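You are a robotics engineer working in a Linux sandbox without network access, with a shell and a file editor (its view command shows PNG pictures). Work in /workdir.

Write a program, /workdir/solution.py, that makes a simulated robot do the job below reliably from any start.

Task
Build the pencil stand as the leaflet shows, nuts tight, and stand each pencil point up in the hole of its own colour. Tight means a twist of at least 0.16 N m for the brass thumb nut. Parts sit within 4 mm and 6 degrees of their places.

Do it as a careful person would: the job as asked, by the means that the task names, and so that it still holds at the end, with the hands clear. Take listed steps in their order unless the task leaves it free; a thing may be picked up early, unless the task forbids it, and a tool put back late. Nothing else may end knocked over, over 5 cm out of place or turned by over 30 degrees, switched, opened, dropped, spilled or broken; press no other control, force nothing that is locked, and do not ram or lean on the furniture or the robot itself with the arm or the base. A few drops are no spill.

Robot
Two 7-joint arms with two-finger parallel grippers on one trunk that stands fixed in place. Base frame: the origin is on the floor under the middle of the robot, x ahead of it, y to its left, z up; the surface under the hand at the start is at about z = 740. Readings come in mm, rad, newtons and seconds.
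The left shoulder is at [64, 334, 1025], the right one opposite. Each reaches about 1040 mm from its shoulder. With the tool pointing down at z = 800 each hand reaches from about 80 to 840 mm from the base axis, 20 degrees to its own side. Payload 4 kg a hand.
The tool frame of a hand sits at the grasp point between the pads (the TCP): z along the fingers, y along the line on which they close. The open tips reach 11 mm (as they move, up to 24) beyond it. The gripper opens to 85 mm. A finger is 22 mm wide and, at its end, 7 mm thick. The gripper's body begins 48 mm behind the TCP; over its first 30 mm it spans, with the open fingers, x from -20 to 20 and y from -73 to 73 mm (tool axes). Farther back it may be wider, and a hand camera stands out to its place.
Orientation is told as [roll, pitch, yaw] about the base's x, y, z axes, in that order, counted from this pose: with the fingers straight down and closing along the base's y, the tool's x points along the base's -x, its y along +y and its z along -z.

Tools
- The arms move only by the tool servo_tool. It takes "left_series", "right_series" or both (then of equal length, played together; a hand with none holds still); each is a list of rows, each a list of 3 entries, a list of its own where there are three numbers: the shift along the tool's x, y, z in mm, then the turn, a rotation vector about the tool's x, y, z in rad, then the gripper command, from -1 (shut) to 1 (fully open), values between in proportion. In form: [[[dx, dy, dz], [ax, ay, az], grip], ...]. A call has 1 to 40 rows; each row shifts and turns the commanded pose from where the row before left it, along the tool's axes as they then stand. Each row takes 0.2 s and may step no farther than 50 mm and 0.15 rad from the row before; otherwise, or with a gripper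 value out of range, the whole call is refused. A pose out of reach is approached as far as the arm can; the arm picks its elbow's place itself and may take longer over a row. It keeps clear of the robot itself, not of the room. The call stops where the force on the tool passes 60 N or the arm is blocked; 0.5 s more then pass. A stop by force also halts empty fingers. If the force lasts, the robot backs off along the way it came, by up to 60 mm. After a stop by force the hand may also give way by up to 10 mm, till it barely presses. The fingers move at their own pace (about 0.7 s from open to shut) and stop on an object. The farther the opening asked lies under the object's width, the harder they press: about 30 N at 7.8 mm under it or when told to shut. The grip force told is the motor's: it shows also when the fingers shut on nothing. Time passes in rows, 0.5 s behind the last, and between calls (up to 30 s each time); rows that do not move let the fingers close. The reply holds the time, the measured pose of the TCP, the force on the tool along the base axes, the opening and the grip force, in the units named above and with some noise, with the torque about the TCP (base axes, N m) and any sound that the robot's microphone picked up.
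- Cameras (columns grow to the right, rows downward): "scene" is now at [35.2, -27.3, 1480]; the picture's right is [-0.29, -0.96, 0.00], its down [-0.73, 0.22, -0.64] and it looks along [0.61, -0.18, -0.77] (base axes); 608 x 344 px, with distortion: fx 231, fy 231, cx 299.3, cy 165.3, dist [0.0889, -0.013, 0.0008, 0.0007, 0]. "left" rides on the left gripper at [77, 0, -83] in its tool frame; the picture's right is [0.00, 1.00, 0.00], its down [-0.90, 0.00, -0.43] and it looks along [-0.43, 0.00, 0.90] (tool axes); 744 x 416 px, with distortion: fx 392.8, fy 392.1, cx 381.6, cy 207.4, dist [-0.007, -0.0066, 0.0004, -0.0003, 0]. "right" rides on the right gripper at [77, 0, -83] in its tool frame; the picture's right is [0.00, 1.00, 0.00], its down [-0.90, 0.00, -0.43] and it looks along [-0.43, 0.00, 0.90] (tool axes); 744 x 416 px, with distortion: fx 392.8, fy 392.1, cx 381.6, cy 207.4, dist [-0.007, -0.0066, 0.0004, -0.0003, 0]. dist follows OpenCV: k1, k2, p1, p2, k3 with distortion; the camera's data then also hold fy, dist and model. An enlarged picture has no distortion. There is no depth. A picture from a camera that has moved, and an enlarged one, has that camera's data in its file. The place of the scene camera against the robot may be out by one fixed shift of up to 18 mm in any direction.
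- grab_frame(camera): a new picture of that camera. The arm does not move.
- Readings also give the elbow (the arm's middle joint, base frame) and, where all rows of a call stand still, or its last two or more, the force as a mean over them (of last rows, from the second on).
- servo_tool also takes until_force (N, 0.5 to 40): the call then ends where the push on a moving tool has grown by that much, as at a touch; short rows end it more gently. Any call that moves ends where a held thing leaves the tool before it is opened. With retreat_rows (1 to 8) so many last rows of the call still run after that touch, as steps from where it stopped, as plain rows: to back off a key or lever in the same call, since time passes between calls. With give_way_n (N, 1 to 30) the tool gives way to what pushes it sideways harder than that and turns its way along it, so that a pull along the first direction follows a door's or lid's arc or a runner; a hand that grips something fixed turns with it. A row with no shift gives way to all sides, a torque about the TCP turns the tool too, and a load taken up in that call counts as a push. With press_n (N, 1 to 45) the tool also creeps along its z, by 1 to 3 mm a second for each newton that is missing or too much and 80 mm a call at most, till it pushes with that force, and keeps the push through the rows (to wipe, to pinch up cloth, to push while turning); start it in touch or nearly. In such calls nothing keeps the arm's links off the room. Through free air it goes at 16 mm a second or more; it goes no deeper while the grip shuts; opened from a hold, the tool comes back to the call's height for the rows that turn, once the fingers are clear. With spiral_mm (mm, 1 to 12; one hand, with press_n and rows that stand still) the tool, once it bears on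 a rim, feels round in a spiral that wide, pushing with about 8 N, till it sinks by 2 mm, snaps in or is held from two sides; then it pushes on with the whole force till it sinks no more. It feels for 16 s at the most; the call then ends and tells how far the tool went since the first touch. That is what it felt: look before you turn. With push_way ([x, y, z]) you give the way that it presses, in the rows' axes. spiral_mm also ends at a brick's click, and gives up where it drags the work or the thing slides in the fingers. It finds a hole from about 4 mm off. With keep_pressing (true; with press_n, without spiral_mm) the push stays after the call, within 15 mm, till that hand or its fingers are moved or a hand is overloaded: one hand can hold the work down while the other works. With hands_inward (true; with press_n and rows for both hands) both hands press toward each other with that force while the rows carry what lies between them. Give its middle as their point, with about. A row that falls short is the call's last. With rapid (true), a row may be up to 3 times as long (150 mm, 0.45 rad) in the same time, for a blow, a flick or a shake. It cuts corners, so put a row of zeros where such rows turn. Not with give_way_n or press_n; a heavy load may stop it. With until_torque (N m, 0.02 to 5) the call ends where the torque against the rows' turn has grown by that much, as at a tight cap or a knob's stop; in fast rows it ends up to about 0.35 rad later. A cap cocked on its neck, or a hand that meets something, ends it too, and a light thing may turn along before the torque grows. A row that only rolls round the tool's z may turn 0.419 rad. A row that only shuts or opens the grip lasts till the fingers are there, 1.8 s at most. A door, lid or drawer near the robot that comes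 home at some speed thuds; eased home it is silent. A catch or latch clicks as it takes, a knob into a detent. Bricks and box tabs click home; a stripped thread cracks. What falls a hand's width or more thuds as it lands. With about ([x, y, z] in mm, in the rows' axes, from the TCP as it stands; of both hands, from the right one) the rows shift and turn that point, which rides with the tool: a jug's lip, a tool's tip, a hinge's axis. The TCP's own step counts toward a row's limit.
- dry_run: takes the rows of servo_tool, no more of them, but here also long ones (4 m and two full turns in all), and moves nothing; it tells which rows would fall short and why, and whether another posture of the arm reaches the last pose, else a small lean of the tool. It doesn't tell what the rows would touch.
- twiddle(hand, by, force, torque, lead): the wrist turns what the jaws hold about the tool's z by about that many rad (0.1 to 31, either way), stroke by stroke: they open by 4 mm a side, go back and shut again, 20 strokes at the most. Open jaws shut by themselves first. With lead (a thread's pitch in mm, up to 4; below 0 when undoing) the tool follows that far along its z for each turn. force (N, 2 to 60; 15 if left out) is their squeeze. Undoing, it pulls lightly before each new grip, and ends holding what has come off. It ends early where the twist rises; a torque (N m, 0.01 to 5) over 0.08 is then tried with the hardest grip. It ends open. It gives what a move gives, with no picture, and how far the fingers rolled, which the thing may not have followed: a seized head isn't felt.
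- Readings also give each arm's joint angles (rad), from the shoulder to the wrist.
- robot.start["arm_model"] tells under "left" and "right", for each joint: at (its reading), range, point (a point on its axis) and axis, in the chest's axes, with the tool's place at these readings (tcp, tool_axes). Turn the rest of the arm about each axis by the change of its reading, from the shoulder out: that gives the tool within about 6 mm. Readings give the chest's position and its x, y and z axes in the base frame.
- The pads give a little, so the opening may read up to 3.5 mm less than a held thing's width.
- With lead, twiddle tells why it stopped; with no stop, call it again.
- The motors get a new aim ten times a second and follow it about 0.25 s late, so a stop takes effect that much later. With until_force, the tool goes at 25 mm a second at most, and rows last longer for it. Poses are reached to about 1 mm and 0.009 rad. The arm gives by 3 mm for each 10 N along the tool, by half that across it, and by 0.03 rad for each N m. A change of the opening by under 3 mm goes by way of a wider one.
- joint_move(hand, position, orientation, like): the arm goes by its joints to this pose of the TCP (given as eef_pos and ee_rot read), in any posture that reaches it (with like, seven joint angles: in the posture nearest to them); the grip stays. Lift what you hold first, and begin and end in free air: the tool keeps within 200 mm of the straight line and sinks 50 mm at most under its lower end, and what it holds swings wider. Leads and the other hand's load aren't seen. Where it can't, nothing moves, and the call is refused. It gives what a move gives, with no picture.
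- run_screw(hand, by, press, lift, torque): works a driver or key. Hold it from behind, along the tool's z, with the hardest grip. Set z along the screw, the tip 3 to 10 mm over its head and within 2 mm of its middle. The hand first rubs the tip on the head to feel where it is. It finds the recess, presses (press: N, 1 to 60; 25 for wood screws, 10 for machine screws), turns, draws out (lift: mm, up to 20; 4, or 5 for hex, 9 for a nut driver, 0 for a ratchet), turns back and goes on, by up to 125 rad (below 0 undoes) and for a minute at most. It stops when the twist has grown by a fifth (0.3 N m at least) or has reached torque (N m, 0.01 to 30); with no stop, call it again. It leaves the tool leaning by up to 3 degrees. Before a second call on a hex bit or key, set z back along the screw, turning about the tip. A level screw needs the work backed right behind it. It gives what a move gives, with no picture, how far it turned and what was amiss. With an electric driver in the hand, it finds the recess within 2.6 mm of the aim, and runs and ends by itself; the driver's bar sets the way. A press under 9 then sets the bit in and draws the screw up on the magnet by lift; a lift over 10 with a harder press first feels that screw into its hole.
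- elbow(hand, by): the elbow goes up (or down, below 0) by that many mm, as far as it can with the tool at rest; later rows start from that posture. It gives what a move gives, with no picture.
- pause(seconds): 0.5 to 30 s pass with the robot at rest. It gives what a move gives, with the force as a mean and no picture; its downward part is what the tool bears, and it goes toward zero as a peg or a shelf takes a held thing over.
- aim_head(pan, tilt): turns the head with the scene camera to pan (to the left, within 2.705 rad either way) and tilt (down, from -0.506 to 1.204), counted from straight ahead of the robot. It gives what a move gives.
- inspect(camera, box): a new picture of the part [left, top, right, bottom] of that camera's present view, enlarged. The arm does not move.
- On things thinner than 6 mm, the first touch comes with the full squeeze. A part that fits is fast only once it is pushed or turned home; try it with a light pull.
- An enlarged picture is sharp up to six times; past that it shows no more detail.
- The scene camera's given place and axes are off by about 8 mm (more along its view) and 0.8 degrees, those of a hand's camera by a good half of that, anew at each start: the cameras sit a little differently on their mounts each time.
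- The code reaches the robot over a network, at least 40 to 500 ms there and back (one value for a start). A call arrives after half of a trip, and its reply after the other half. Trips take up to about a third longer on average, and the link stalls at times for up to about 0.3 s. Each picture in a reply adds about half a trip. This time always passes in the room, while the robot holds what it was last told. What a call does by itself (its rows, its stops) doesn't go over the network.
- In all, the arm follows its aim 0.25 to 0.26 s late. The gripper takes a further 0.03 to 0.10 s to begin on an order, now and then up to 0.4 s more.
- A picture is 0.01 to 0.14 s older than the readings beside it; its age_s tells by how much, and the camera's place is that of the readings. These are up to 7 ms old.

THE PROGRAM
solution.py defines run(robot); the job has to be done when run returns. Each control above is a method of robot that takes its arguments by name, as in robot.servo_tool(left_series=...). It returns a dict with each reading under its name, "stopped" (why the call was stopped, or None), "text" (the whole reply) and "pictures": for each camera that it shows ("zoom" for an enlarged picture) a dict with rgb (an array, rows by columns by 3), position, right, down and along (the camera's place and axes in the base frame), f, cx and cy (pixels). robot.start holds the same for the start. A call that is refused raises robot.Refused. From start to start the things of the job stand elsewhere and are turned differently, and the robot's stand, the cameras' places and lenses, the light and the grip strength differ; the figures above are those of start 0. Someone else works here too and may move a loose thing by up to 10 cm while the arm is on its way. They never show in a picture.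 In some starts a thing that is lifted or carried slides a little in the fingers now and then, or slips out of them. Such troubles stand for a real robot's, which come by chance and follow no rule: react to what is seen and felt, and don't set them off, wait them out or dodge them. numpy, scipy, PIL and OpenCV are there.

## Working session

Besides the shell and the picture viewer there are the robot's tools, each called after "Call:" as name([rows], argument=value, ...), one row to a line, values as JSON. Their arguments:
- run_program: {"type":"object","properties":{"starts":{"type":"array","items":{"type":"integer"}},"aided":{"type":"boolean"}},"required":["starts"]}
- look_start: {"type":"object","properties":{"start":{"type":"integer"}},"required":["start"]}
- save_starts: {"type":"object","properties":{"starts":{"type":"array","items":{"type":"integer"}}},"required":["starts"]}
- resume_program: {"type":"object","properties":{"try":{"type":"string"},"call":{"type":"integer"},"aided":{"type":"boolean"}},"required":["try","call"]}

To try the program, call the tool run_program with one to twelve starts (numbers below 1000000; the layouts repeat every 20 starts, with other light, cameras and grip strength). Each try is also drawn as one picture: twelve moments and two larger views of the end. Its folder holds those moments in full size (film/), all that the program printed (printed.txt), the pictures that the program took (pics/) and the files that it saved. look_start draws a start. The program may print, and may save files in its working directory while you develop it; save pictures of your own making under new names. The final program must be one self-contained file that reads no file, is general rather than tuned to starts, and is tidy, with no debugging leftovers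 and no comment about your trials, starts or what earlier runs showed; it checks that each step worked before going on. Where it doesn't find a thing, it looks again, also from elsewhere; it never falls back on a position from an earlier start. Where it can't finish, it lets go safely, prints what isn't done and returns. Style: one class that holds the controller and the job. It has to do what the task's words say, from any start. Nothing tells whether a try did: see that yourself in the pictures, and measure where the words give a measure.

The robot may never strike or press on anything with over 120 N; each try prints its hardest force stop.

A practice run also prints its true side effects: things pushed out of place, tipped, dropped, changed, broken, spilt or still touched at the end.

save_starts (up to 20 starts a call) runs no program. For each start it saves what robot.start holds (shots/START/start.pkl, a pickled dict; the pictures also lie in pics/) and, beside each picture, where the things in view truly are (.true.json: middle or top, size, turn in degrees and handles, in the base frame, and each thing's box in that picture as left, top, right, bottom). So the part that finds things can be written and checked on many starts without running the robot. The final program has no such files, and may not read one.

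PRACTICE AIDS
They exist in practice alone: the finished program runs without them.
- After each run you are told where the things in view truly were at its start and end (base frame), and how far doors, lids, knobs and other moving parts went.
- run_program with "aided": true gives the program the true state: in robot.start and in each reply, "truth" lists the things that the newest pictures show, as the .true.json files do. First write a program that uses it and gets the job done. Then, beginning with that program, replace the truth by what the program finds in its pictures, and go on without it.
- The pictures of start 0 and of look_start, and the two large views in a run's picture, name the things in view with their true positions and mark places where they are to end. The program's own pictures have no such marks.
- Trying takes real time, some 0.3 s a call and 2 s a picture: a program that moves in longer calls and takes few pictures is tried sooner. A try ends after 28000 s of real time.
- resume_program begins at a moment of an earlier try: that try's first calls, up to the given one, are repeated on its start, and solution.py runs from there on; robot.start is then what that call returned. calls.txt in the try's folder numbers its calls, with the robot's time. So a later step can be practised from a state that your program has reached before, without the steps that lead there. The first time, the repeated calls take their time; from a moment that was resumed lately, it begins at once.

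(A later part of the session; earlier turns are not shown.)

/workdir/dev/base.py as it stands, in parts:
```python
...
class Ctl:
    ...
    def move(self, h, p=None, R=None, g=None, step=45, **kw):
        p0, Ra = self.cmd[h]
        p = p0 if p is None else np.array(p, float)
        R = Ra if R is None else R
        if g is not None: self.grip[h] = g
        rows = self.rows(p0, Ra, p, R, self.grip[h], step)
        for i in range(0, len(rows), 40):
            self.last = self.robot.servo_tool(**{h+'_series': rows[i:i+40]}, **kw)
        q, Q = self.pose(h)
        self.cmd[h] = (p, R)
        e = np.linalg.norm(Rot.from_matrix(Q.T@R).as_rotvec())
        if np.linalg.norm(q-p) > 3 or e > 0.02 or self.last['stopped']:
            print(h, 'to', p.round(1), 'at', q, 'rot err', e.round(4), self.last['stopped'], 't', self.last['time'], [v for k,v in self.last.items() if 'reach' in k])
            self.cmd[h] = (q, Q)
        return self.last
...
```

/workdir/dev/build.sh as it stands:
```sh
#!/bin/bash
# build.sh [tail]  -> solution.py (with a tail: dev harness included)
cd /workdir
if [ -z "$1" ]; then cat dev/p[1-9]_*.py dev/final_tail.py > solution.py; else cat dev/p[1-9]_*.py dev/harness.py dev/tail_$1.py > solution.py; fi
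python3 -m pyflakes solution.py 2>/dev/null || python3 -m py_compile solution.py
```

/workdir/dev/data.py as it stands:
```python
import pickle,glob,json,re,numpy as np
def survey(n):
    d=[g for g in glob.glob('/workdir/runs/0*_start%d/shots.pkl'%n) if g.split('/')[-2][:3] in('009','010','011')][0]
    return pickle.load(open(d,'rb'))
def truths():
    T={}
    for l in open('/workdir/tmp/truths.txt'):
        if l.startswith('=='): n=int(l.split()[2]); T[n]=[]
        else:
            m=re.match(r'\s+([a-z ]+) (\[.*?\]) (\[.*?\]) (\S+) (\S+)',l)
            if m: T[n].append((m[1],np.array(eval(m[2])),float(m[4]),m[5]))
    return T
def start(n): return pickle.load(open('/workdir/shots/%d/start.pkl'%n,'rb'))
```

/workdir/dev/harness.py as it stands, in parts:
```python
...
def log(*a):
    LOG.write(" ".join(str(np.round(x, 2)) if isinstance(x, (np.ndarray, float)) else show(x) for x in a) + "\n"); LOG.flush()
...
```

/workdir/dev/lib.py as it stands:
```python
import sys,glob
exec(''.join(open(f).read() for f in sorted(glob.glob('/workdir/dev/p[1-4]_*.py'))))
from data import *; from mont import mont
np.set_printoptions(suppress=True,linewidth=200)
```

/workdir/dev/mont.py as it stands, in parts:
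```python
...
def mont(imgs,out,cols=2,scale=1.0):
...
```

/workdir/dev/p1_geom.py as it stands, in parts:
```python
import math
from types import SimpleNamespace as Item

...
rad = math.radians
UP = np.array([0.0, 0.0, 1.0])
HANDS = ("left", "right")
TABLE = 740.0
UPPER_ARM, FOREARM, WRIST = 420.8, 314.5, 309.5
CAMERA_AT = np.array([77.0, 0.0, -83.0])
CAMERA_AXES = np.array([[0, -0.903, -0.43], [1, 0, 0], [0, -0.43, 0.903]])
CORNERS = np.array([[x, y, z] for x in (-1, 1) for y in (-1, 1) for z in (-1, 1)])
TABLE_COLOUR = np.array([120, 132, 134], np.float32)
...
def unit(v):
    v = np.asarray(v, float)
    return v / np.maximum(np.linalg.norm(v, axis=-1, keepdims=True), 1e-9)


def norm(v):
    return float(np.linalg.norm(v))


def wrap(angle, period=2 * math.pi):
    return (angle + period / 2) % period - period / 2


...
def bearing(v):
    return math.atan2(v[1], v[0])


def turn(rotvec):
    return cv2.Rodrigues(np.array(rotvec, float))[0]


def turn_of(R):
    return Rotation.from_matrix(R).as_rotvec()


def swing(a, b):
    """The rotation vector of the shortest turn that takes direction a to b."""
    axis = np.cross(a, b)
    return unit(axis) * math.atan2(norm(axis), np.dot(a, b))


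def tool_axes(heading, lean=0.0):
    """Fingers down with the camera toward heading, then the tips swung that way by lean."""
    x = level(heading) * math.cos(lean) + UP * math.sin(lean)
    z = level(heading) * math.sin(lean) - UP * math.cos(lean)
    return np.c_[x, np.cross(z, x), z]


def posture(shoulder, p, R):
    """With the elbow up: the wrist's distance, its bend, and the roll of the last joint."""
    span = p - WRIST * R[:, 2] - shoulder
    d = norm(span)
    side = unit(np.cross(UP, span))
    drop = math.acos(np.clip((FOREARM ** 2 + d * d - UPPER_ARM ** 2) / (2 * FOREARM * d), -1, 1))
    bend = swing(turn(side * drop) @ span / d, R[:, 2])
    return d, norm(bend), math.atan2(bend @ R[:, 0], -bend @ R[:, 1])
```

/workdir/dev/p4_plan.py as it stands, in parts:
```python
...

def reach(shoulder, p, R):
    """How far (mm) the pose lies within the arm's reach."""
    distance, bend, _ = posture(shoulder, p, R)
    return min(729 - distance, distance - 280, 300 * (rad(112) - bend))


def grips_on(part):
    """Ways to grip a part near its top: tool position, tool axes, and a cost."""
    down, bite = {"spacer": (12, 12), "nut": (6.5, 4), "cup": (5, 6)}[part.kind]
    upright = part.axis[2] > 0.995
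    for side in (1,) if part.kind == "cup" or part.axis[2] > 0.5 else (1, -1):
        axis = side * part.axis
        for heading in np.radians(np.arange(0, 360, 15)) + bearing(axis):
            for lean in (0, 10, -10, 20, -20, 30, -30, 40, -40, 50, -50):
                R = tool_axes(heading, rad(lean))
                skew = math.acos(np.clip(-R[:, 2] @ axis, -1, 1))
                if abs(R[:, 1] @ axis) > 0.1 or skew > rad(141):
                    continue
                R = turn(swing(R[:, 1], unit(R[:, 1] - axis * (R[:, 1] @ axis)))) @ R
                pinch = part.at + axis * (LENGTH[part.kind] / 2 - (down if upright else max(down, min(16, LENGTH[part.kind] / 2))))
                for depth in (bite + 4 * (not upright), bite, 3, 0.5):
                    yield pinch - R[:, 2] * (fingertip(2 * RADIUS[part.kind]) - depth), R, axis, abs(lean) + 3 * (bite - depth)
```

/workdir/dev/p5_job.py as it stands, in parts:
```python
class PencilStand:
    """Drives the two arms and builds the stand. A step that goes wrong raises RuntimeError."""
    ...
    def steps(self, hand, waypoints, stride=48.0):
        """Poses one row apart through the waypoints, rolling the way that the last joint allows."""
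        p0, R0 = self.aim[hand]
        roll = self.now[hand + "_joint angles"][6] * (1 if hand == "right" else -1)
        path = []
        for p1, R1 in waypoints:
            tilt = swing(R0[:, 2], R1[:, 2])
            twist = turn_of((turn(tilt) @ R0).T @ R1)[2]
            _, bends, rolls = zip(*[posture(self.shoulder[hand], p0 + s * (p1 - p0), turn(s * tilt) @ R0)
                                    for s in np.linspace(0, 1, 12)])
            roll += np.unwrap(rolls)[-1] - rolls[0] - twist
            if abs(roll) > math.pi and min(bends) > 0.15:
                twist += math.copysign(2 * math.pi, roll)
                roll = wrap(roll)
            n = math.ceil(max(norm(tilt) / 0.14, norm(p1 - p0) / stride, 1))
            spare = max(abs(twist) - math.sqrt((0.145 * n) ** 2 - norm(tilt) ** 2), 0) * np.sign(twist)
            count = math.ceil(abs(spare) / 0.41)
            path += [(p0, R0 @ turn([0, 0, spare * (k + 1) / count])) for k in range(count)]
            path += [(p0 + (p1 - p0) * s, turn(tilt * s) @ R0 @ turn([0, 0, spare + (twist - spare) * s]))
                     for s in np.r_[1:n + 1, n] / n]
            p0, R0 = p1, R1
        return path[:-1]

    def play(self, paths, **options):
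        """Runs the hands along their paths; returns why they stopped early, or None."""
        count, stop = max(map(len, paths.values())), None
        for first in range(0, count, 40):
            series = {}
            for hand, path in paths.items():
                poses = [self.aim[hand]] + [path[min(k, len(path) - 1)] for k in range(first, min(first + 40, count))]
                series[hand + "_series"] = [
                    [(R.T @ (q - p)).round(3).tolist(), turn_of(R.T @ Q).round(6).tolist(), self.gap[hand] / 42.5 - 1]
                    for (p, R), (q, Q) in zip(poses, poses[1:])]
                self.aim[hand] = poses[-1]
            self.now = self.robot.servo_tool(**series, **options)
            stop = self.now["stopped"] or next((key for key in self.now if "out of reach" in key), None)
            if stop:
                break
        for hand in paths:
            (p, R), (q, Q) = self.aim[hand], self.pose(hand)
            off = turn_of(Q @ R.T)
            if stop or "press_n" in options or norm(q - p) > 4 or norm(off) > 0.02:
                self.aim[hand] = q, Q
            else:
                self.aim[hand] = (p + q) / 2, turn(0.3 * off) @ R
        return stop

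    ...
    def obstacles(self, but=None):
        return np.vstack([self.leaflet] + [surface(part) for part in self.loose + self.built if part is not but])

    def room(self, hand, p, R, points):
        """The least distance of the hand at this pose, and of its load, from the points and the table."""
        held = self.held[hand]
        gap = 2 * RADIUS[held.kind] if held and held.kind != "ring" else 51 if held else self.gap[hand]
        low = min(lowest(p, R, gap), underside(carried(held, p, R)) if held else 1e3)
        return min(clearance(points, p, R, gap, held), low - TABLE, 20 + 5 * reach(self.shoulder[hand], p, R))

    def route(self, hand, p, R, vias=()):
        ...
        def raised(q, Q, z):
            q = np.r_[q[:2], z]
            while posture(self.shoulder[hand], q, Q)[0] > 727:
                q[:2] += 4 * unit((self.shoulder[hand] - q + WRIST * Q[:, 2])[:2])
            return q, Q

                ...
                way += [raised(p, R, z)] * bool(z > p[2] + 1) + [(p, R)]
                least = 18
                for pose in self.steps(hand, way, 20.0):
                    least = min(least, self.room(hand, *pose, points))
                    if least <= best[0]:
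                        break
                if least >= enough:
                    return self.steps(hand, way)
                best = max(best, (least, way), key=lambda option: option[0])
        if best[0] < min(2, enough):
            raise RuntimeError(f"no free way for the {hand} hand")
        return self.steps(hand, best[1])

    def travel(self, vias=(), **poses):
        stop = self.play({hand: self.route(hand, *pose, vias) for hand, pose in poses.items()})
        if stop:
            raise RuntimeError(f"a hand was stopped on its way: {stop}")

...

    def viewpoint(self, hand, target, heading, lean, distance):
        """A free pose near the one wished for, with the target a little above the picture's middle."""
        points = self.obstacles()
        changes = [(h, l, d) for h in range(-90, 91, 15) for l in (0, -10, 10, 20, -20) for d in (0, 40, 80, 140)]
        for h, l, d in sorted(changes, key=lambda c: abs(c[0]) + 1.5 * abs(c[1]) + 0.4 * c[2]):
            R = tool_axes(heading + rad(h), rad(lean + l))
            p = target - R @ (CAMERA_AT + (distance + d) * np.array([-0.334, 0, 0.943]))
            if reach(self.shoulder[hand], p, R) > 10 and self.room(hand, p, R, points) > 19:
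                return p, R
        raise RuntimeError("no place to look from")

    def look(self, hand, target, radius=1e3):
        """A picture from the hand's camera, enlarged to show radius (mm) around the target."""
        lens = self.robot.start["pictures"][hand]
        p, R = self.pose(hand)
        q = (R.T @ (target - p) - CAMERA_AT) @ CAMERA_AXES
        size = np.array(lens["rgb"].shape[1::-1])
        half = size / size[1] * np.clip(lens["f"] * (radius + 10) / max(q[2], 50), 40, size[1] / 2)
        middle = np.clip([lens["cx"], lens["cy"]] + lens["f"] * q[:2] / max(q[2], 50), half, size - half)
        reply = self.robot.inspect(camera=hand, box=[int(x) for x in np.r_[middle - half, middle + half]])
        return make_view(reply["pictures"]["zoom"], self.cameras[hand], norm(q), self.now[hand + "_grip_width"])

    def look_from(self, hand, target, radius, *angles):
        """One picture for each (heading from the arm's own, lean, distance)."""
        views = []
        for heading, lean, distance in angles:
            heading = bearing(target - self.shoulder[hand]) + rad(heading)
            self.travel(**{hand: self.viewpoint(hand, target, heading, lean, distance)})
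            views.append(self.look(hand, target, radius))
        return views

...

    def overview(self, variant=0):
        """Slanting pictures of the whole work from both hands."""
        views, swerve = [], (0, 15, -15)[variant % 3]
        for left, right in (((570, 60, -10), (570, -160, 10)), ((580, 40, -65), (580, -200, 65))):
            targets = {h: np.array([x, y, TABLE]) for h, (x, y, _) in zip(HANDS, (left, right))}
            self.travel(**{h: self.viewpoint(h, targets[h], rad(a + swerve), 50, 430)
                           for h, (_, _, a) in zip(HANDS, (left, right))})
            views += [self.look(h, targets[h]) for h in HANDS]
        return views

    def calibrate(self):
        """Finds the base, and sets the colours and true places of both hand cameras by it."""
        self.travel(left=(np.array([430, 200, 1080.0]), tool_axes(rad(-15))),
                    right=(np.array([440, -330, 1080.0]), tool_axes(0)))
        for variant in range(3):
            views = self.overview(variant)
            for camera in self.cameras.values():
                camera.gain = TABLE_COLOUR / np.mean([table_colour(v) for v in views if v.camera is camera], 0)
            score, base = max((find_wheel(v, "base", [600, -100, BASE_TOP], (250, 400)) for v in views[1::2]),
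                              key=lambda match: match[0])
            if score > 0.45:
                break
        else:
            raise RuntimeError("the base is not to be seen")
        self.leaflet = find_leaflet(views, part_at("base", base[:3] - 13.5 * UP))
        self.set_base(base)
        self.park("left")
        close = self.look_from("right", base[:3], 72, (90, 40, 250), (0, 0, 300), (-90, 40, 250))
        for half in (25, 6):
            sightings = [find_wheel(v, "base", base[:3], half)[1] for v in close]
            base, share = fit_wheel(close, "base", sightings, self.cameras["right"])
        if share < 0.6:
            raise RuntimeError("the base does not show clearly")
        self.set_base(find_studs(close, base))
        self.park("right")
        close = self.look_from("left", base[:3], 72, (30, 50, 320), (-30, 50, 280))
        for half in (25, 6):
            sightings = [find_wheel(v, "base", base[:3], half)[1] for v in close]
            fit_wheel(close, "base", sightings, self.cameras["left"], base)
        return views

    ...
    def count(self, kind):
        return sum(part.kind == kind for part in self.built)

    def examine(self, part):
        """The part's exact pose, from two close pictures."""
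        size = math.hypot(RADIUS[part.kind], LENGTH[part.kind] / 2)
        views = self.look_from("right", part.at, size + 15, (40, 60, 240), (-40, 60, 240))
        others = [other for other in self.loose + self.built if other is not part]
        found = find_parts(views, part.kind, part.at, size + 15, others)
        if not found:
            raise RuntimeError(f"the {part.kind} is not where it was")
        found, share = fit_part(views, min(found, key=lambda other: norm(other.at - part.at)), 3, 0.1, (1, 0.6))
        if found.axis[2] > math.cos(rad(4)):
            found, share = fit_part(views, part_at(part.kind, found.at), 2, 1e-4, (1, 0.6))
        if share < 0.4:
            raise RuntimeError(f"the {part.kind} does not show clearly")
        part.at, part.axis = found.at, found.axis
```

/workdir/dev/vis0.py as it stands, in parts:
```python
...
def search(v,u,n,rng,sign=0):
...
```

View /workdir/runs/012_start0/film.png

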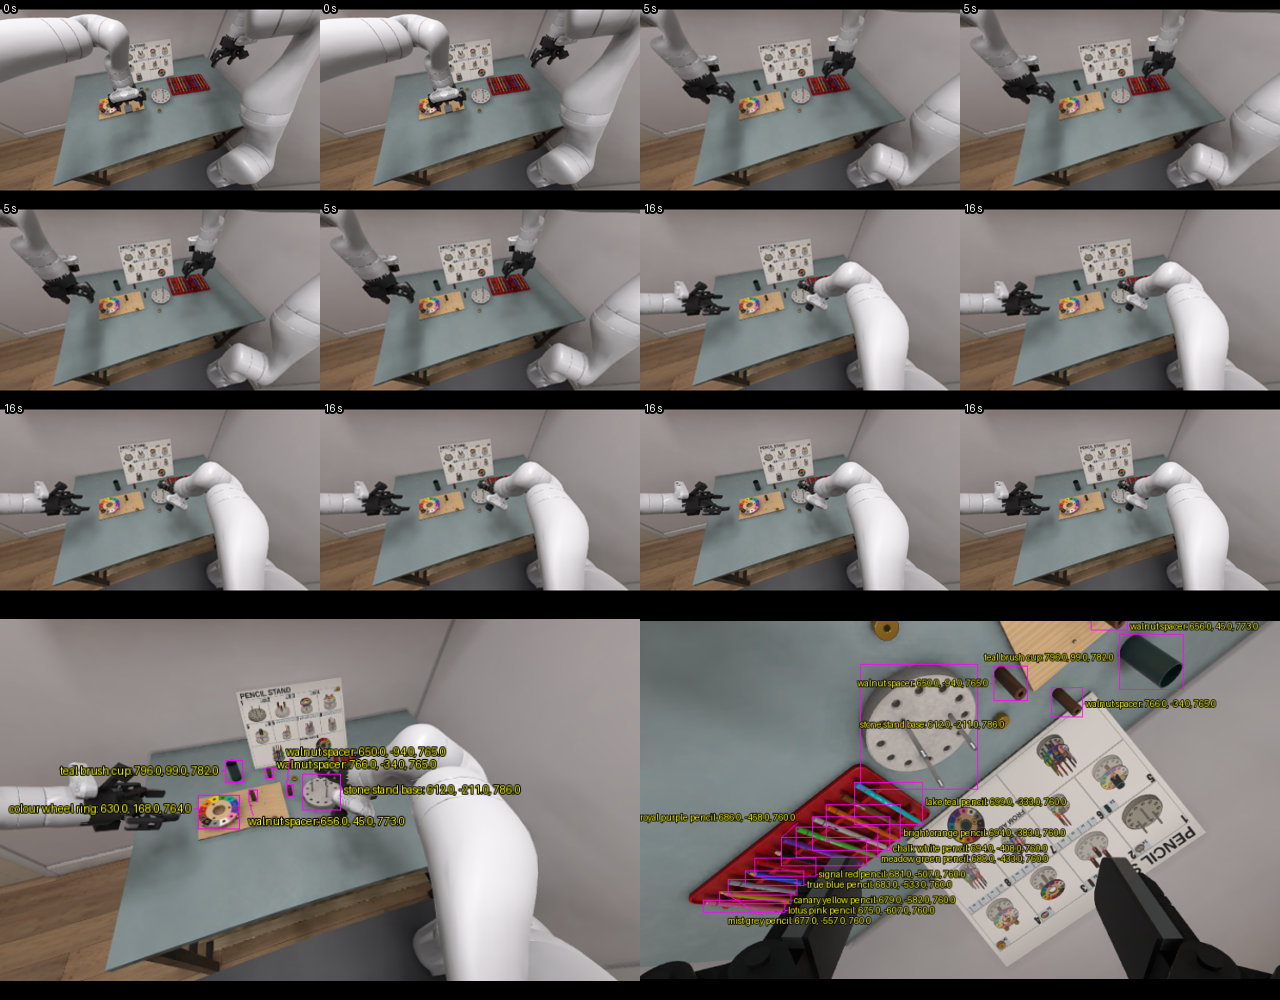

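```bash
cd /workdir; cat > dev/ed.py <<'E'
def sub(f, old, new):
    p='/workdir/dev/'+f; s=open(p).read()
    assert s.count(old)==1, (f, s.count(old), old[:60])
    open(p,'w').write(s.replace(old,new))
def between(f, a, b, new):
    p='/workdir/dev/'+f; s=open(p).read()
    assert s.count(a)==1, (f, s.count(a), a)
    i=s.index(a); j=s.index(b,i+1) if b else len(s)
    open(p,'w').write(s[:i]+new+s[j:])
E
python3 - <<'E'
import sys; sys.path.insert(0,'dev')
from ed import *
between('p1_geom.py','def posture',None,'''def wrist_distance(shoulder, p, R):
    return norm(p - WRIST * R[:, 2] - shoulder)


def roll_of(shoulder, p, R):
    """The hand's roll, counted from the posture with the camera facing away from the shoulder."""
    plain = turn(swing(-UP, R[:, 2])) @ tool_axes(bearing(p - WRIST * R[:, 2] - shoulder))
    return math.atan2(R[:, 0] @ plain[:, 1], R[:, 0] @ plain[:, 0])


def reach(shoulder, p, R):
    """How far (mm) a pose lies within the reach of an arm with its elbow up and its wrist bent down."""
    span = p - WRIST * R[:, 2] - shoulder
    d, side = norm(span), unit(np.cross(UP, span))
    forearm = turn(side * math.acos(np.clip((FOREARM ** 2 + d * d - UPPER_ARM ** 2) / (2 * FOREARM * d), -1, 1))) @ span / d
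    return min(729 - d, d - 280, 200 * (R[:, 2] @ np.cross(side, forearm) - 0.1), 200 * (R[:, 2] @ forearm + 0.35),
               200 * (rad(140) - abs(roll_of(shoulder, p, R))))
''')
between('p4_plan.py','def reach(','def grips_on','')
between('p5_job.py','''        roll = self.now[hand + "_joint angles"]''','''            n = math.ceil(''','''        roll = roll_of(self.shoulder[hand], p0, R0)
        if abs(roll) > rad(150):
            roll = math.copysign(roll, self.now[hand + "_joint angles"][6] * (1 if hand == "left" else -1))
        path = []
        for p1, R1 in waypoints:
            tilt = swing(R0[:, 2], R1[:, 2])
            change = roll_of(self.shoulder[hand], p1, R1) - roll
            twist = change + wrap(turn_of((turn(tilt) @ R0).T @ R1)[2] - change)
''')
sub('p5_job.py',"            p0, R0 = p1, R1\n","            p0, R0, roll = p1, R1, roll + change\n")
sub('p5_job.py',"posture(self.shoulder[hand], q, Q)[0] > 727","wrist_distance(self.shoulder[hand], q, Q) > 727")
sub('p5_job.py',"20 + 5 * reach(self.shoulder[hand], p, R))","20 + 5 * (729 - wrist_distance(self.shoulder[hand], p, R)))")
between('p5_job.py','    def viewpoint','    def look(','''    def viewpoint(self, hand, target, heading, slant, distance):
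        """A free pose whose camera sees the target along about this heading and slant from the vertical."""
        options = []
        for h, s, d, spin in product(range(-90, 91, 15), (0, -10, 10), (0, 60, 130), range(0, 360, 45)):
            R = tool_axes(heading + rad(h), rad(slant + s + 19.5)) @ turn(SIGHTLINE * rad(spin))
            p = target - R @ (CAMERA_AT + (distance + d) * SIGHTLINE)
            if reach(self.shoulder[hand], p, R) > 10:
                roll = abs(roll_of(self.shoulder[hand], p, R))
                options.append((abs(h) + 2 * abs(s) + 0.3 * d + 8 * roll + 20 * abs(math.sin(rad(spin))), p, R))
        points = self.obstacles()
        for _, p, R in sorted(options, key=itemgetter(0)):
            if self.room(hand, p, R, points) > 19:
                return p, R
        raise RuntimeError("no place to look from")

''')
sub('p5_job.py','''(heading from the arm's own, lean, distance)."""
        views = []
        for heading, lean, distance in angles:''','''(heading from the arm's own, slant, distance)."""
        views = []
        for heading, slant, distance in angles:''')
sub('p5_job.py',"heading, lean, distance)})","heading, slant, distance)})")
between('p5_job.py','    def overview','    def calibrate','''    def overview(self, variant=0):
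        """Slanting pictures of the whole work from both hands."""
        views, swerve = [], (0, 20, -20)[variant % 3]
        for x, y, heading in ((560, 130, 75), (600, 150, -25)):
            targets = {"left": np.array([x, y - 70, TABLE]), "right": np.array([x, -y - 70, TABLE])}
            self.travel(**{h: self.viewpoint(h, targets[h], rad(side * heading + swerve), 32, 450)
                           for h, side in zip(HANDS, (-1, 1))})
            views += [self.look(h, targets[h]) for h in HANDS]
        return views

''')
sub('p5_job.py','(90, 40, 250), (0, 0, 300), (-90, 40, 250)','(90, 22, 250), (180, 20, 300), (-90, 22, 250)')
sub('p5_job.py','(30, 50, 320), (-30, 50, 280)','(45, 30, 320), (-45, 30, 280)')
sub('p5_job.py','(40, 60, 240), (-40, 60, 240)','(55, 40, 240), (-55, 40, 240)')
sub('p5_job.py','key=lambda option: option[0]','key=itemgetter(0)')
sub('p1_geom.py','from types import','from itertools import product\nfrom operator import itemgetter\nfrom types import')
sub('p1_geom.py','CORNERS =','SIGHTLINE = np.array([-0.334, 0.0, 0.943])\nCORNERS =')
E
cat > tmp/t3.py <<'E'
import sys,time; sys.path.insert(0,'dev')
from lib import *
exec(open('dev/p5_job.py').read())
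job=PencilStand(Item(start=start(0)))
def sh(h,t,*a):
    t0=time.time(); p,R=job.viewpoint(h,np.array(t,float),*a); cam=p+R@CAMERA_AT; d=unit(t-cam)
    print(h,t,np.round([math.degrees(a[0]),*a[1:]]),'-> p',p.round(),'z',R[:,2].round(2),'cam',cam.round(),'az %.0f slant %.0f'%(math.degrees(bearing(d)),math.degrees(math.acos(-d[2]))),'roll %.0f'%math.degrees(roll_of(job.shoulder[h],p,R)),'right_z %.2f'%R[2,1],round(time.time()-t0,2))
for a in (75,45,20,0,-25):
    sh('right',[580,-200,740],rad(a),32,450); sh('left',[580,60,740],rad(-a),32,450)
for t in ([612,-211,767],[796,99,780],[400,0,760],[450,-300,750]):
    b=bearing(t-job.shoulder['right'])
    for a in (55,-55): sh('right',t,b+rad(a),40,240)
t=[612,-211,767];b=bearing(t-job.shoulder['right'])
for a in ((90, 22, 250), (180, 20, 300), (-90, 22, 250)): sh('right',t,b+rad(a[0]),*a[1:])
b=bearing(t-job.shoulder['left'])
for a in ((45, 30, 320), (-45, 30, 280)): sh('left',t,b+rad(a[0]),*a[1:])
E
python3 tmp/t3.py
```

```text
right [580, -200, 740] [ 75.  32. 450.] -> p [ 542. -340. 1057.] z [ 0.06  0.21 -0.98] cam [ 518. -430. 1122.] az 75 slant 32 roll 96 right_z 0.00 0.19
left [580, 60, 740] [-75.  32. 450.] -> p [ 523.  274. 1010.] z [ 0.2  -0.76 -0.62] cam [ 518.  290. 1122.] az -75 slant 32 roll 99 right_z 0.00 0.19
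right [580, -200, 740] [ 45.  32. 450.] -> p [ 423. -357. 1010.] z [ 0.55  0.55 -0.62] cam [ 411. -369. 1122.] az 45 slant 32 roll -91 right_z -0.00 0.2
left [580, 60, 740] [-45.  32. 450.] -> p [ 459.  181. 1044.] z [ 0.47 -0.47 -0.75] cam [ 461.  179. 1157.] az -45 slant 22 roll 44 right_z -0.00 0.2
right [580, -200, 740] [ 20.  32. 450.] -> p [ 419. -259. 1044.] z [ 0.62  0.23 -0.75] cam [ 422. -258. 1157.] az 20 slant 22 roll -20 right_z 0.00 0.2
left [580, 60, 740] [-20.  32. 450.] -> p [ 419.  119. 1044.] z [ 0.62 -0.23 -0.75] cam [ 422.  118. 1157.] az -20 slant 22 roll -20 right_z 0.00 0.2
right [580, -200, 740] [  0.  32. 450.] -> p [ 409. -200. 1044.] z [ 0.66  0.   -0.75] cam [ 411. -200. 1157.] az 0 slant 22 roll 42 right_z 0.00 0.2
left [580, 60, 740] [  0.  32. 450.] -> p [ 358.   60. 1010.] z [ 0.78  0.   -0.62] cam [ 341.   60. 1122.] az 0 slant 32 roll -78 right_z 0.00 0.2
right [580, -200, 740] [-25.  32. 450.] -> p [ 379. -106. 1010.] z [ 0.71 -0.33 -0.62] cam [ 364.  -99. 1122.] az -25 slant 32 roll 98 right_z 0.00 0.19
left [580, 60, 740] [ 25.  32. 450.] -> p [ 379.  -34. 1010.] z [ 0.71  0.33 -0.62] cam [ 364.  -41. 1122.] az 25 slant 32 roll -103 right_z -0.00 0.19
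right [612, -211, 767] [ 67.  40. 240.] -> p [ 565. -323.  842.] z [ 0.33  0.79 -0.51] cam [ 552. -353.  951.] az 67 slant 40 roll -98 right_z 0.00 0.19
right [612, -211, 767] [-43.  40. 240.] -> p [ 523. -128.  842.] z [ 0.63 -0.59 -0.51] cam [ 499. -106.  951.] az -43 slant 40 roll 98 right_z 0.00 0.19
right [796, 99, 780] [ 85.  40. 240.] -> p [786. -22. 855.] z [ 0.07  0.86 -0.51] cam [783. -55. 964.] az 85 slant 40 roll -82 right_z -0.00 0.18
right [796, 99, 780] [-25.  40. 240.] -> p [685. 150. 855.] z [ 0.78 -0.36 -0.51] cam [656. 164. 964.] az -25 slant 40 roll 82 right_z 0.00 0.18
right [400, 0, 760] [ 99.  40. 240.] -> p [409. -52. 893.] z [-0.06  0.35 -0.94] cam [ 425. -152.  944.] az 99 slant 40 roll 106 right_z 0.00 0.19
right [400, 0, 760] [-11.  40. 240.] -> p [348.  10. 893.] z [ 0.34 -0.07 -0.94] cam [248.  29. 944.] az -11 slant 40 roll -106 right_z 0.00 0.19
right [450, -300, 750] [ 59.  40. 240.] -> p [ 423. -346.  883.] z [ 0.18  0.3  -0.94] cam [ 371. -433.  934.] az 59 slant 40 roll 101 right_z 0.00 0.19
right [450, -300, 750] [-51.  40. 240.] -> p [ 416. -259.  883.] z [ 0.22 -0.27 -0.94] cam [ 352. -181.  934.] az -51 slant 40 roll -101 right_z 0.00 0.19
right [612, -211, 767] [102.  22. 250.] -> p [ 615. -224.  919.] z [-0.01  0.04 -1.  ] cam [ 632. -303.  999.] az 102 slant 22 roll 87 right_z 0.00 0.2
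right [612, -211, 767] [192.  20. 300.] -> p [ 636. -206.  967.] z [-0.01 -0.   -1.  ] cam [ 712. -189. 1049.] az -168 slant 20 roll 0 right_z 0.00 0.19
right [612, -211, 767] [-78.  22. 250.] -> p [ 609. -198.  919.] z [ 0.01 -0.04 -1.  ] cam [ 592. -119.  999.] az -78 slant 22 roll -87 right_z 0.00 0.2
left [612, -211, 767] [  1.  30. 320.] -> p [ 465. -212.  932.] z [ 0.76  0.01 -0.65] cam [ 452. -213. 1044.] az 1 slant 30 roll -73 right_z 0.00 0.19
left [612, -211, 767] [-89.  30. 280.] -> p [611. -84. 897.] z [ 0.01 -0.76 -0.65] cam [ 611.  -71. 1010.] az -89 slant 30 roll 71 right_z 0.00 0.19
```

```bash
cd /workdir; python3 - <<'E'
import sys; sys.path.insert(0,'dev')
from ed import *
sub('p1_geom.py','''               200 * (rad(140) - abs(roll_of(shoulder, p, R))))''','''               200 * (rad(140) - abs(roll_of(shoulder, p, R))), norm((shoulder + span)[:2] * [1, 0.7]) - 200)''')
sub('p5_job.py','20 * abs(math.sin(rad(spin))), p, R))','15 * abs(math.sin(rad(spin))) + 5 * bool(spin), p, R))')
between('p5_job.py','        for x, y, heading in ((560','            views +=','''        for x, y, heading, slant in ((560, 130, 75, 32), (620, 130, 15, 24)):
            targets = {"left": np.array([x, y - 70, TABLE]), "right": np.array([x, -y - 70, TABLE])}
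            self.travel(**{h: self.viewpoint(h, targets[h], rad(side * heading + swerve), slant, 450)
                           for h, side in zip(HANDS, (-1, 1))})
''')
E
dev/build.sh survey
```

```text
(no output)
```

Call:
run_program(starts=[0])

```text
start 0: the program ran to its end; ended at 116 s after 41 calls; force stops 0; side effects: none; picture: runs/013_start0/film.png
truly, at the start (base frame, mm): stone stand base middle [612.0, -211.0, 786.0], turned -90.0 degrees; walnut spacer middle [656.0, 45.0, 773.0], turned 45.0 degrees; walnut spacer middle [766.0, -34.0, 765.0], turned -28.0 degrees; walnut spacer middle [650.0, -94.0, 765.0], turned -180.0 degrees; colour wheel ring middle [630.0, 168.0, 764.0], turned -15.0 degrees; teal brush cup middle [796.0, 99.0, 782.0], turned 91.0 degrees; signal red pencil middle [681.0, -507.0, 760.0], turned 175.0 degrees; bright orange pencil middle [694.0, -383.0, 760.0], turned 175.0 degrees; canary yellow pencil middle [679.0, -582.0, 760.0], turned -5.0 degrees; meadow green pencil middle [688.0, -433.0, 760.0], turned 175.0 degrees; lake teal pencil middle [699.0, -333.0, 760.0], turned 175.0 degrees; true blue pencil middle [683.0, -533.0, 760.0], turned -5.0 degrees; royal purple pencil middle [686.0, -458.0, 760.0], turned 175.0 degrees; lotus pink pencil middle [675.0, -607.0, 760.0], turned 175.0 degrees; chalk white pencil middle [694.0, -408.0, 760.0], turned 175.0 degrees; mist grey pencil middle [677.0, -557.0, 760.0], turned 175.0 degrees
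truly, at the end (base frame, mm): stone stand base middle [612.0, -211.0, 786.0], turned -90.0 degrees; walnut spacer middle [656.0, 45.0, 773.0], turned 45.0 degrees; walnut spacer middle [766.0, -34.0, 765.0], turned -28.0 degrees; walnut spacer middle [650.0, -94.0, 765.0], turned -180.0 degrees; colour wheel ring middle [630.0, 168.0, 764.0], turned -15.0 degrees; teal brush cup middle [796.0, 99.0, 782.0], turned 91.0 degrees; signal red pencil middle [681.0, -507.0, 760.0], turned 175.0 degrees; bright orange pencil middle [694.0, -383.0, 760.0], turned 175.0 degrees; canary yellow pencil middle [679.0, -582.0, 760.0], turned -5.0 degrees; meadow green pencil middle [688.0, -433.0, 760.0], turned 175.0 degrees; lake teal pencil middle [699.0, -333.0, 760.0], turned 175.0 degrees; true blue pencil middle [683.0, -533.0, 760.0], turned -5.0 degrees; royal purple pencil middle [686.0, -458.0, 760.0], turned 175.0 degrees; chalk white pencil middle [694.0, -408.0, 760.0], turned 175.0 degrees; mist grey pencil middle [677.0, -557.0, 760.0], turned 175.0 degrees; coal black pencil middle [686.0, -483.0, 760.0], turned -5.0 degrees
a hand was stopped on its way: right hand out of reach, approached as far as the arm can
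a hand was stopped on its way: right hand out of reach, approached as far as the arm can
a hand was stopped on its way: right hand out of reach, approached as far as the arm can
8 116.3
```

```bash
cd /workdir; cat > dev/lg.py <<'E'
import sys,re
# compact log view: lg.py run [from] [to] [regex]
L=open(sys.argv[1]+'/log.txt').read().split('\n')
a=int(sys.argv[2]) if len(sys.argv)>2 else 0; b=int(sys.argv[3]) if len(sys.argv)>3 else 10**9
n=0
for l in L:
    m=re.match(r'\s+#(\d+)',l)
    if m: n=int(m[1])
    if not a<=n<=b: continue
    if len(sys.argv)>4 and not re.search(sys.argv[4],l): continue
    l=re.sub(r"\{'[\d.]+ times; it has[^}]*\}",'',l); l=re.sub(r" T=\[[^\]]*\]",'',l) if 'twiddle' not in l else l
    l=l.replace('servo_tool ','').replace("_series'",'').replace("'",'').replace(', ',',').replace('t=0.0 ','').replace('  ',' ')
    print(l[:420])
E
python3 dev/lg.py runs/013_start0; cat > dev/pm.py <<'E'
import sys,glob,cv2,re
sys.path.insert(0,'/workdir/dev'); from mont import mont
# pm.py run first last cols scale : montage of the run's pictures (by call number)
fs=[f for f in sorted(glob.glob(sys.argv[1]+'/pics/*_zoom.png')) if int(sys.argv[2])<=int(f.split('/')[-1].split('_')[0])-1<=int(sys.argv[3])]
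fs.sort(key=lambda f:int(f.split('/')[-1].split('_')[0]))
out=[]
for f in fs:
    im=cv2.imread(f)[...,::-1].copy(); cv2.putText(im,str(int(f.split('/')[-1].split('_')[0])-1),(5,25),0,.9,(255,255,0),2); out.append(im)
mont(out,'/workdir/tmp/m.png',int(sys.argv[4]),float(sys.argv[5]))
E
python3 dev/pm.py runs/013_start0 0 100 4 .66
```

```text
> calibrate [] 
 #1 t=5.0 {left: 13,right: 13} left p=[431.6,199.0,1080.8] F=[-0.2,0.1,-0.2] w=85.1 ff=0.0 j7=0.178 right p=[438.8,-330.6,1078.6] F=[-0.5,-1.0,0.6] w=85.3 ff=0.0 j7=-0.267 
 #2 t=9.9 {left: 13,right: 13} left p=[502.8,275.2,1009.2] F=[-0.1,-0.3,-0.6] w=85.1 ff=0.1 j7=2.218 right p=[504.3,-413.8,1010.4] F=[0.8,0.0,0.2] w=85.3 ff=0.1 j7=1.283 
 #3 inspect {camera: left,box: [0,0,744,416]} 
 #4 inspect {camera: right,box: [0,0,744,416]} 
 #5 t=16.6 {left: 9,right: 9} left p=[443.5,106.5,1038.8] F=[0.9,0.4,-0.6] w=85.1 ff=0.0 j7=-0.829 right p=[443.9,-247.1,1038.7] F=[0.1,0.6,0.7] w=85.3 ff=0.1 j7=-0.089 
 #6 inspect {camera: left,box: [0,0,744,416]} 
 #7 inspect {camera: right,box: [0,0,744,416]} 
> set_base [[ 615.  -209.  767.   -0.02]] 
 #8 t=22.0 {left: 11} left p=[399.7,523.7,1030.6] F=[0.1,0.7,-0.8] w=85.1 ff=0.0 j7=1.229 
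 #9 t=26.8 {right: 15} right p=[637.7,-302.8,886.3] F=[1.1,-0.7,0.7] w=85.3 ff=0.0 j7=1.756 
 #10 inspect {camera: right,box: [146,37,608,296]} 
 #11 t=31.0 {right: 12} right p=[639.7,-203.3,967.4] F=[-0.9,0.4,-1.0] w=85.3 ff=0.0 j7=0.075 
 #12 inspect {camera: right,box: [189,59,573,274]} 
 #13 t=35.4 {right: 12} right p=[590.7,-114.0,884.1] F=[-0.4,0.1,0.3] w=85.3 ff=0.1 j7=-1.772 
 #14 inspect {camera: right,box: [144,33,609,293]} 
< fit_wheel [[ 611.68 -210.04 766.74  -0. ],0.97]
< fit_wheel [[ 611.68 -210.04 766.74  -0. ],0.97]
> set_base [[ 611.68 -210.04 766.74  -0. ]] 
 #15 t=41.9 {right: 16} right p=[403.5,-523.1,1032.2] F=[-1.4,0.2,-1.1] w=85.3 ff=0.0 j7=1.152 
 #16 t=48.0 {left: 20} left p=[466.6,-213.6,930.1] F=[-0.8,-0.1,0.0] w=85.1 ff=0.0 j7=-1.984 
 #17 inspect {camera: left,box: [196,65,560,268]} 
 #18 t=53.0 {left: 13} left p=[608.6,-84.6,895.5] F=[0.6,-0.5,-0.1] w=85.1 ff=0.1 j7=0.627 
 #19 inspect {camera: left,box: [170,51,586,284]} 
< fit_wheel [[ 611.68 -210.1  766.74  0. ],0.68]
< fit_wheel [[ 611.68 -210.12 766.74  0. ],0.80]
< calibrate [view,view,view,view]
> take_stock [[view,view,view,view]] 
< find_parts [<cup [796.7 101.9 789.3] [-0.026 -0.016 1.  ] 0.51>]
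< find_parts [<spacer [656.7 47.6 778.8] [-0.012 -0.009 1.  ] 0.42>,<spacer [767.5 -29.6 773.3] [ 0.039 -0.038 0.999] 0.25>,<spacer [652.1 -90. 768.2] [-0.03  0.003 1.  ] 0.22>,<spacer [605. 222.3 786.4] [-0.091 -0.07  0.993] 0.12>,<spacer [615.8 -5.4 849.2] [-0.07  0.06  0.996] 0.08>,<spacer [
< find_parts [<nut [544.8 -14.4 754.3] [-0.777 0.627 0.055] 0.28>,<nut [679.2 182.8 783. ] [-0.105 0.989 0.102] 0.28>,<nut [ 495.7 -164.3 752.9] [0.907 0.421 0.  ] 0.26>,<nut [ 724.7 -125.2 748. ] [-0.733 0.677 0.071] 0.25>,<nut [695.9 192.1 751.2] [0.011 0.989 0.15 ] 0.23>]
[<ring [627.5 169.5 764. ] [0. 0. 1.] 0>,<cup [796.7 101.9 789.3] [-0.026 -0.016 1.  ] 0.51>,<spacer [656.7 47.6 778.8] [-0.012 -0.009 1.  ] 0.42>,<spacer [767.5 -29.6 773.3] [ 0.039 -0.038 0.999] 0.25>,<spacer [652.1 -90. 768.2] [-0.03  0.003 1.  ] 0.22>,<nut [544.8 -14.4 754.3] [-0.777 0.627 0.055] 0.28>,<nut [679.2 182.8 783. ] [-0.105 0.989 0.102] 0.28>,<nut [ 495.7 -164.3 752.9] [0.907 0.421 0.  ] 0.26>]
 #20 t=63.2 {left: 18} left p=[399.9,520.6,1032.0] F=[-0.1,-0.5,0.2] w=85.1 ff=0.1 j7=0.051 
> examine [<cup [796.7 101.9 789.3] [-0.026 -0.016 1.  ] 0.51>] 
 #21 t=68.3 {right: 19} right p=[757.2,-7.2,874.8] F=[0.8,-0.3,-1.2] w=85.3 ff=0.0 j7=1.154 
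 #22 inspect {camera: right,box: [171,52,591,287]} 
 #23 t=73.0 {right: 12} right p=[687.0,153.7,863.9] F=[-0.1,0.3,0.9] w=85.3 ff=0.0 j7=1.408 
 #24 inspect {camera: right,box: [170,47,595,285]} 
< find_parts [<cup [795.1 99.3 783.7] [-0.006 0.001 1.  ] 0.89>]
EXAMINED <cup [795.  99.3 783.6] [-0. -0. 1.] 0.51>
> examine [<spacer [656.7 47.6 778.8] [-0.012 -0.009 1.  ] 0.42>] 
 #25 t=77.9 {right: 14} right p=[655.4,-5.8,910.5] F=[-0.3,1.1,-0.2] w=85.3 ff=0.1 j7=0.885 
 #26 inspect {camera: right,box: [232,82,536,252]} 
 #27 t=82.7 {right: 15} right p=[543.8,96.9,851.6] F=[0.5,0.2,0.4] w=85.3 ff=0.1 j7=0.771 
 #28 inspect {camera: right,box: [231,77,536,247]} 
< find_parts [<spacer [655.6 45.1 774.3] [-0.008 -0.001 1.  ] 0.92>]
EXAMINED <spacer [655.6 45.2 774.2] [-0. -0. 1.] 0.42>
> examine [<spacer [767.5 -29.6 773.3] [ 0.039 -0.038 0.999] 0.25>] 
 #29 t=87.9 {right: 15} right p=[743.2,-149.6,848.2] F=[-0.2,-0.6,-0.1] w=85.3 ff=0.0 j7=1.688 
 #30 inspect {camera: right,box: [227,78,531,248]} 
 #31 t=92.7 {right: 14} right p=[661.8,33.9,850.1] F=[0.3,0.4,-0.7] w=85.3 ff=0.1 j7=0.963 
 #32 inspect {camera: right,box: [227,82,528,250]} 
< find_parts [<spacer [765.9 -33.2 766. ] [-0.005 -0.   1.  ] 0.81>]
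EXAMINED <spacer [765.9 -33.2 765.9] [-0. -0. 1.] 0.25>
> examine [<spacer [652.1 -90. 768.2] [-0.03  0.003 1.  ] 0.22>] 
 #33 t=97.9 {right: 15} right p=[640.5,-139.7,902.9] F=[0.2,0.5,-0.1] w=85.3 ff=0.1 j7=0.799 
 #34 inspect {camera: right,box: [229,76,534,246]} 
 #35 t=102.9 {right: 15} right p=[549.6,-24.3,841.3] F=[-0.4,-0.4,-0.6] w=85.3 ff=0.0 j7=0.579 
 #36 inspect {camera: right,box: [227,78,533,249]} 
< find_parts [<spacer [649.6 -93.4 766.2] [-0.007 0.002 1.  ] 0.78>]
EXAMINED <spacer [649.6 -93.3 766.1] [-0. -0. 1.] 0.22>
> examine [<nut [544.8 -14.4 754.3] [-0.777 0.627 0.055] 0.28>] 
 #37 t=108.4 {right: 14} right p=[542.8,-69.4,888.3] F=[0.4,-0.7,-0.2] w=85.3 ff=0.1 j7=0.607 
 #38 inspect {camera: right,box: [269,104,493,229]} 
 #39 t=113.7 {right: 15} right p=[542.8,-69.5,887.8] F=[0.2,0.1,0.1] w=85.3 ff=0.1 j7=3.063 {right hand out of reach,approached as far as the arm can: row 8 (row 8: joint 7 at its end (1 is at the shoulder); short by 2.0 mm and 0.332 rad)}
! examine a hand was stopped on its way: right hand out of reach,approached as far as the arm can
EXAMINED <nut [544.8 -14.4 754.3] [-0.777 0.627 0.055] 0.28>
> examine [<nut [679.2 182.8 783. ] [-0.105 0.989 0.102] 0.28>] 
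 #40 t=115.0 {right: 8} right p=[543.1,-69.8,887.6] F=[0.7,0.2,0.1] w=85.3 ff=0.0 j7=3.063 {right hand out of reach,approached as far as the arm can: row 1 (row 1: joint 7 at its end (1 is at the shoulder); short by 1.0 mm and 0.14 rad)}
! examine a hand was stopped on its way: right hand out of reach,approached as far as the arm can
EXAMINED <nut [679.2 182.8 783. ] [-0.105 0.989 0.102] 0.28>
> examine [<nut [ 495.7 -164.3 752.9] [0.907 0.421 0.  ] 0.26>] 
 #41 t=116.3 {right: 8} right p=[527.1,-108.5,887.9] F=[0.1,-0.2,0.3] w=85.3 ff=0.1 j7=3.058 {right hand out of reach,approached as far as the arm can: row 1 (row 1: joint 7 at its end (1 is at the shoulder); short by 4.0 mm and 0.017 rad)}
! examine a hand was stopped on its way: right hand out of reach,approached as far as the arm can
EXAMINED <nut [ 495.7 -164.3 752.9] [0.907 0.421 0.  ] 0.26>
```

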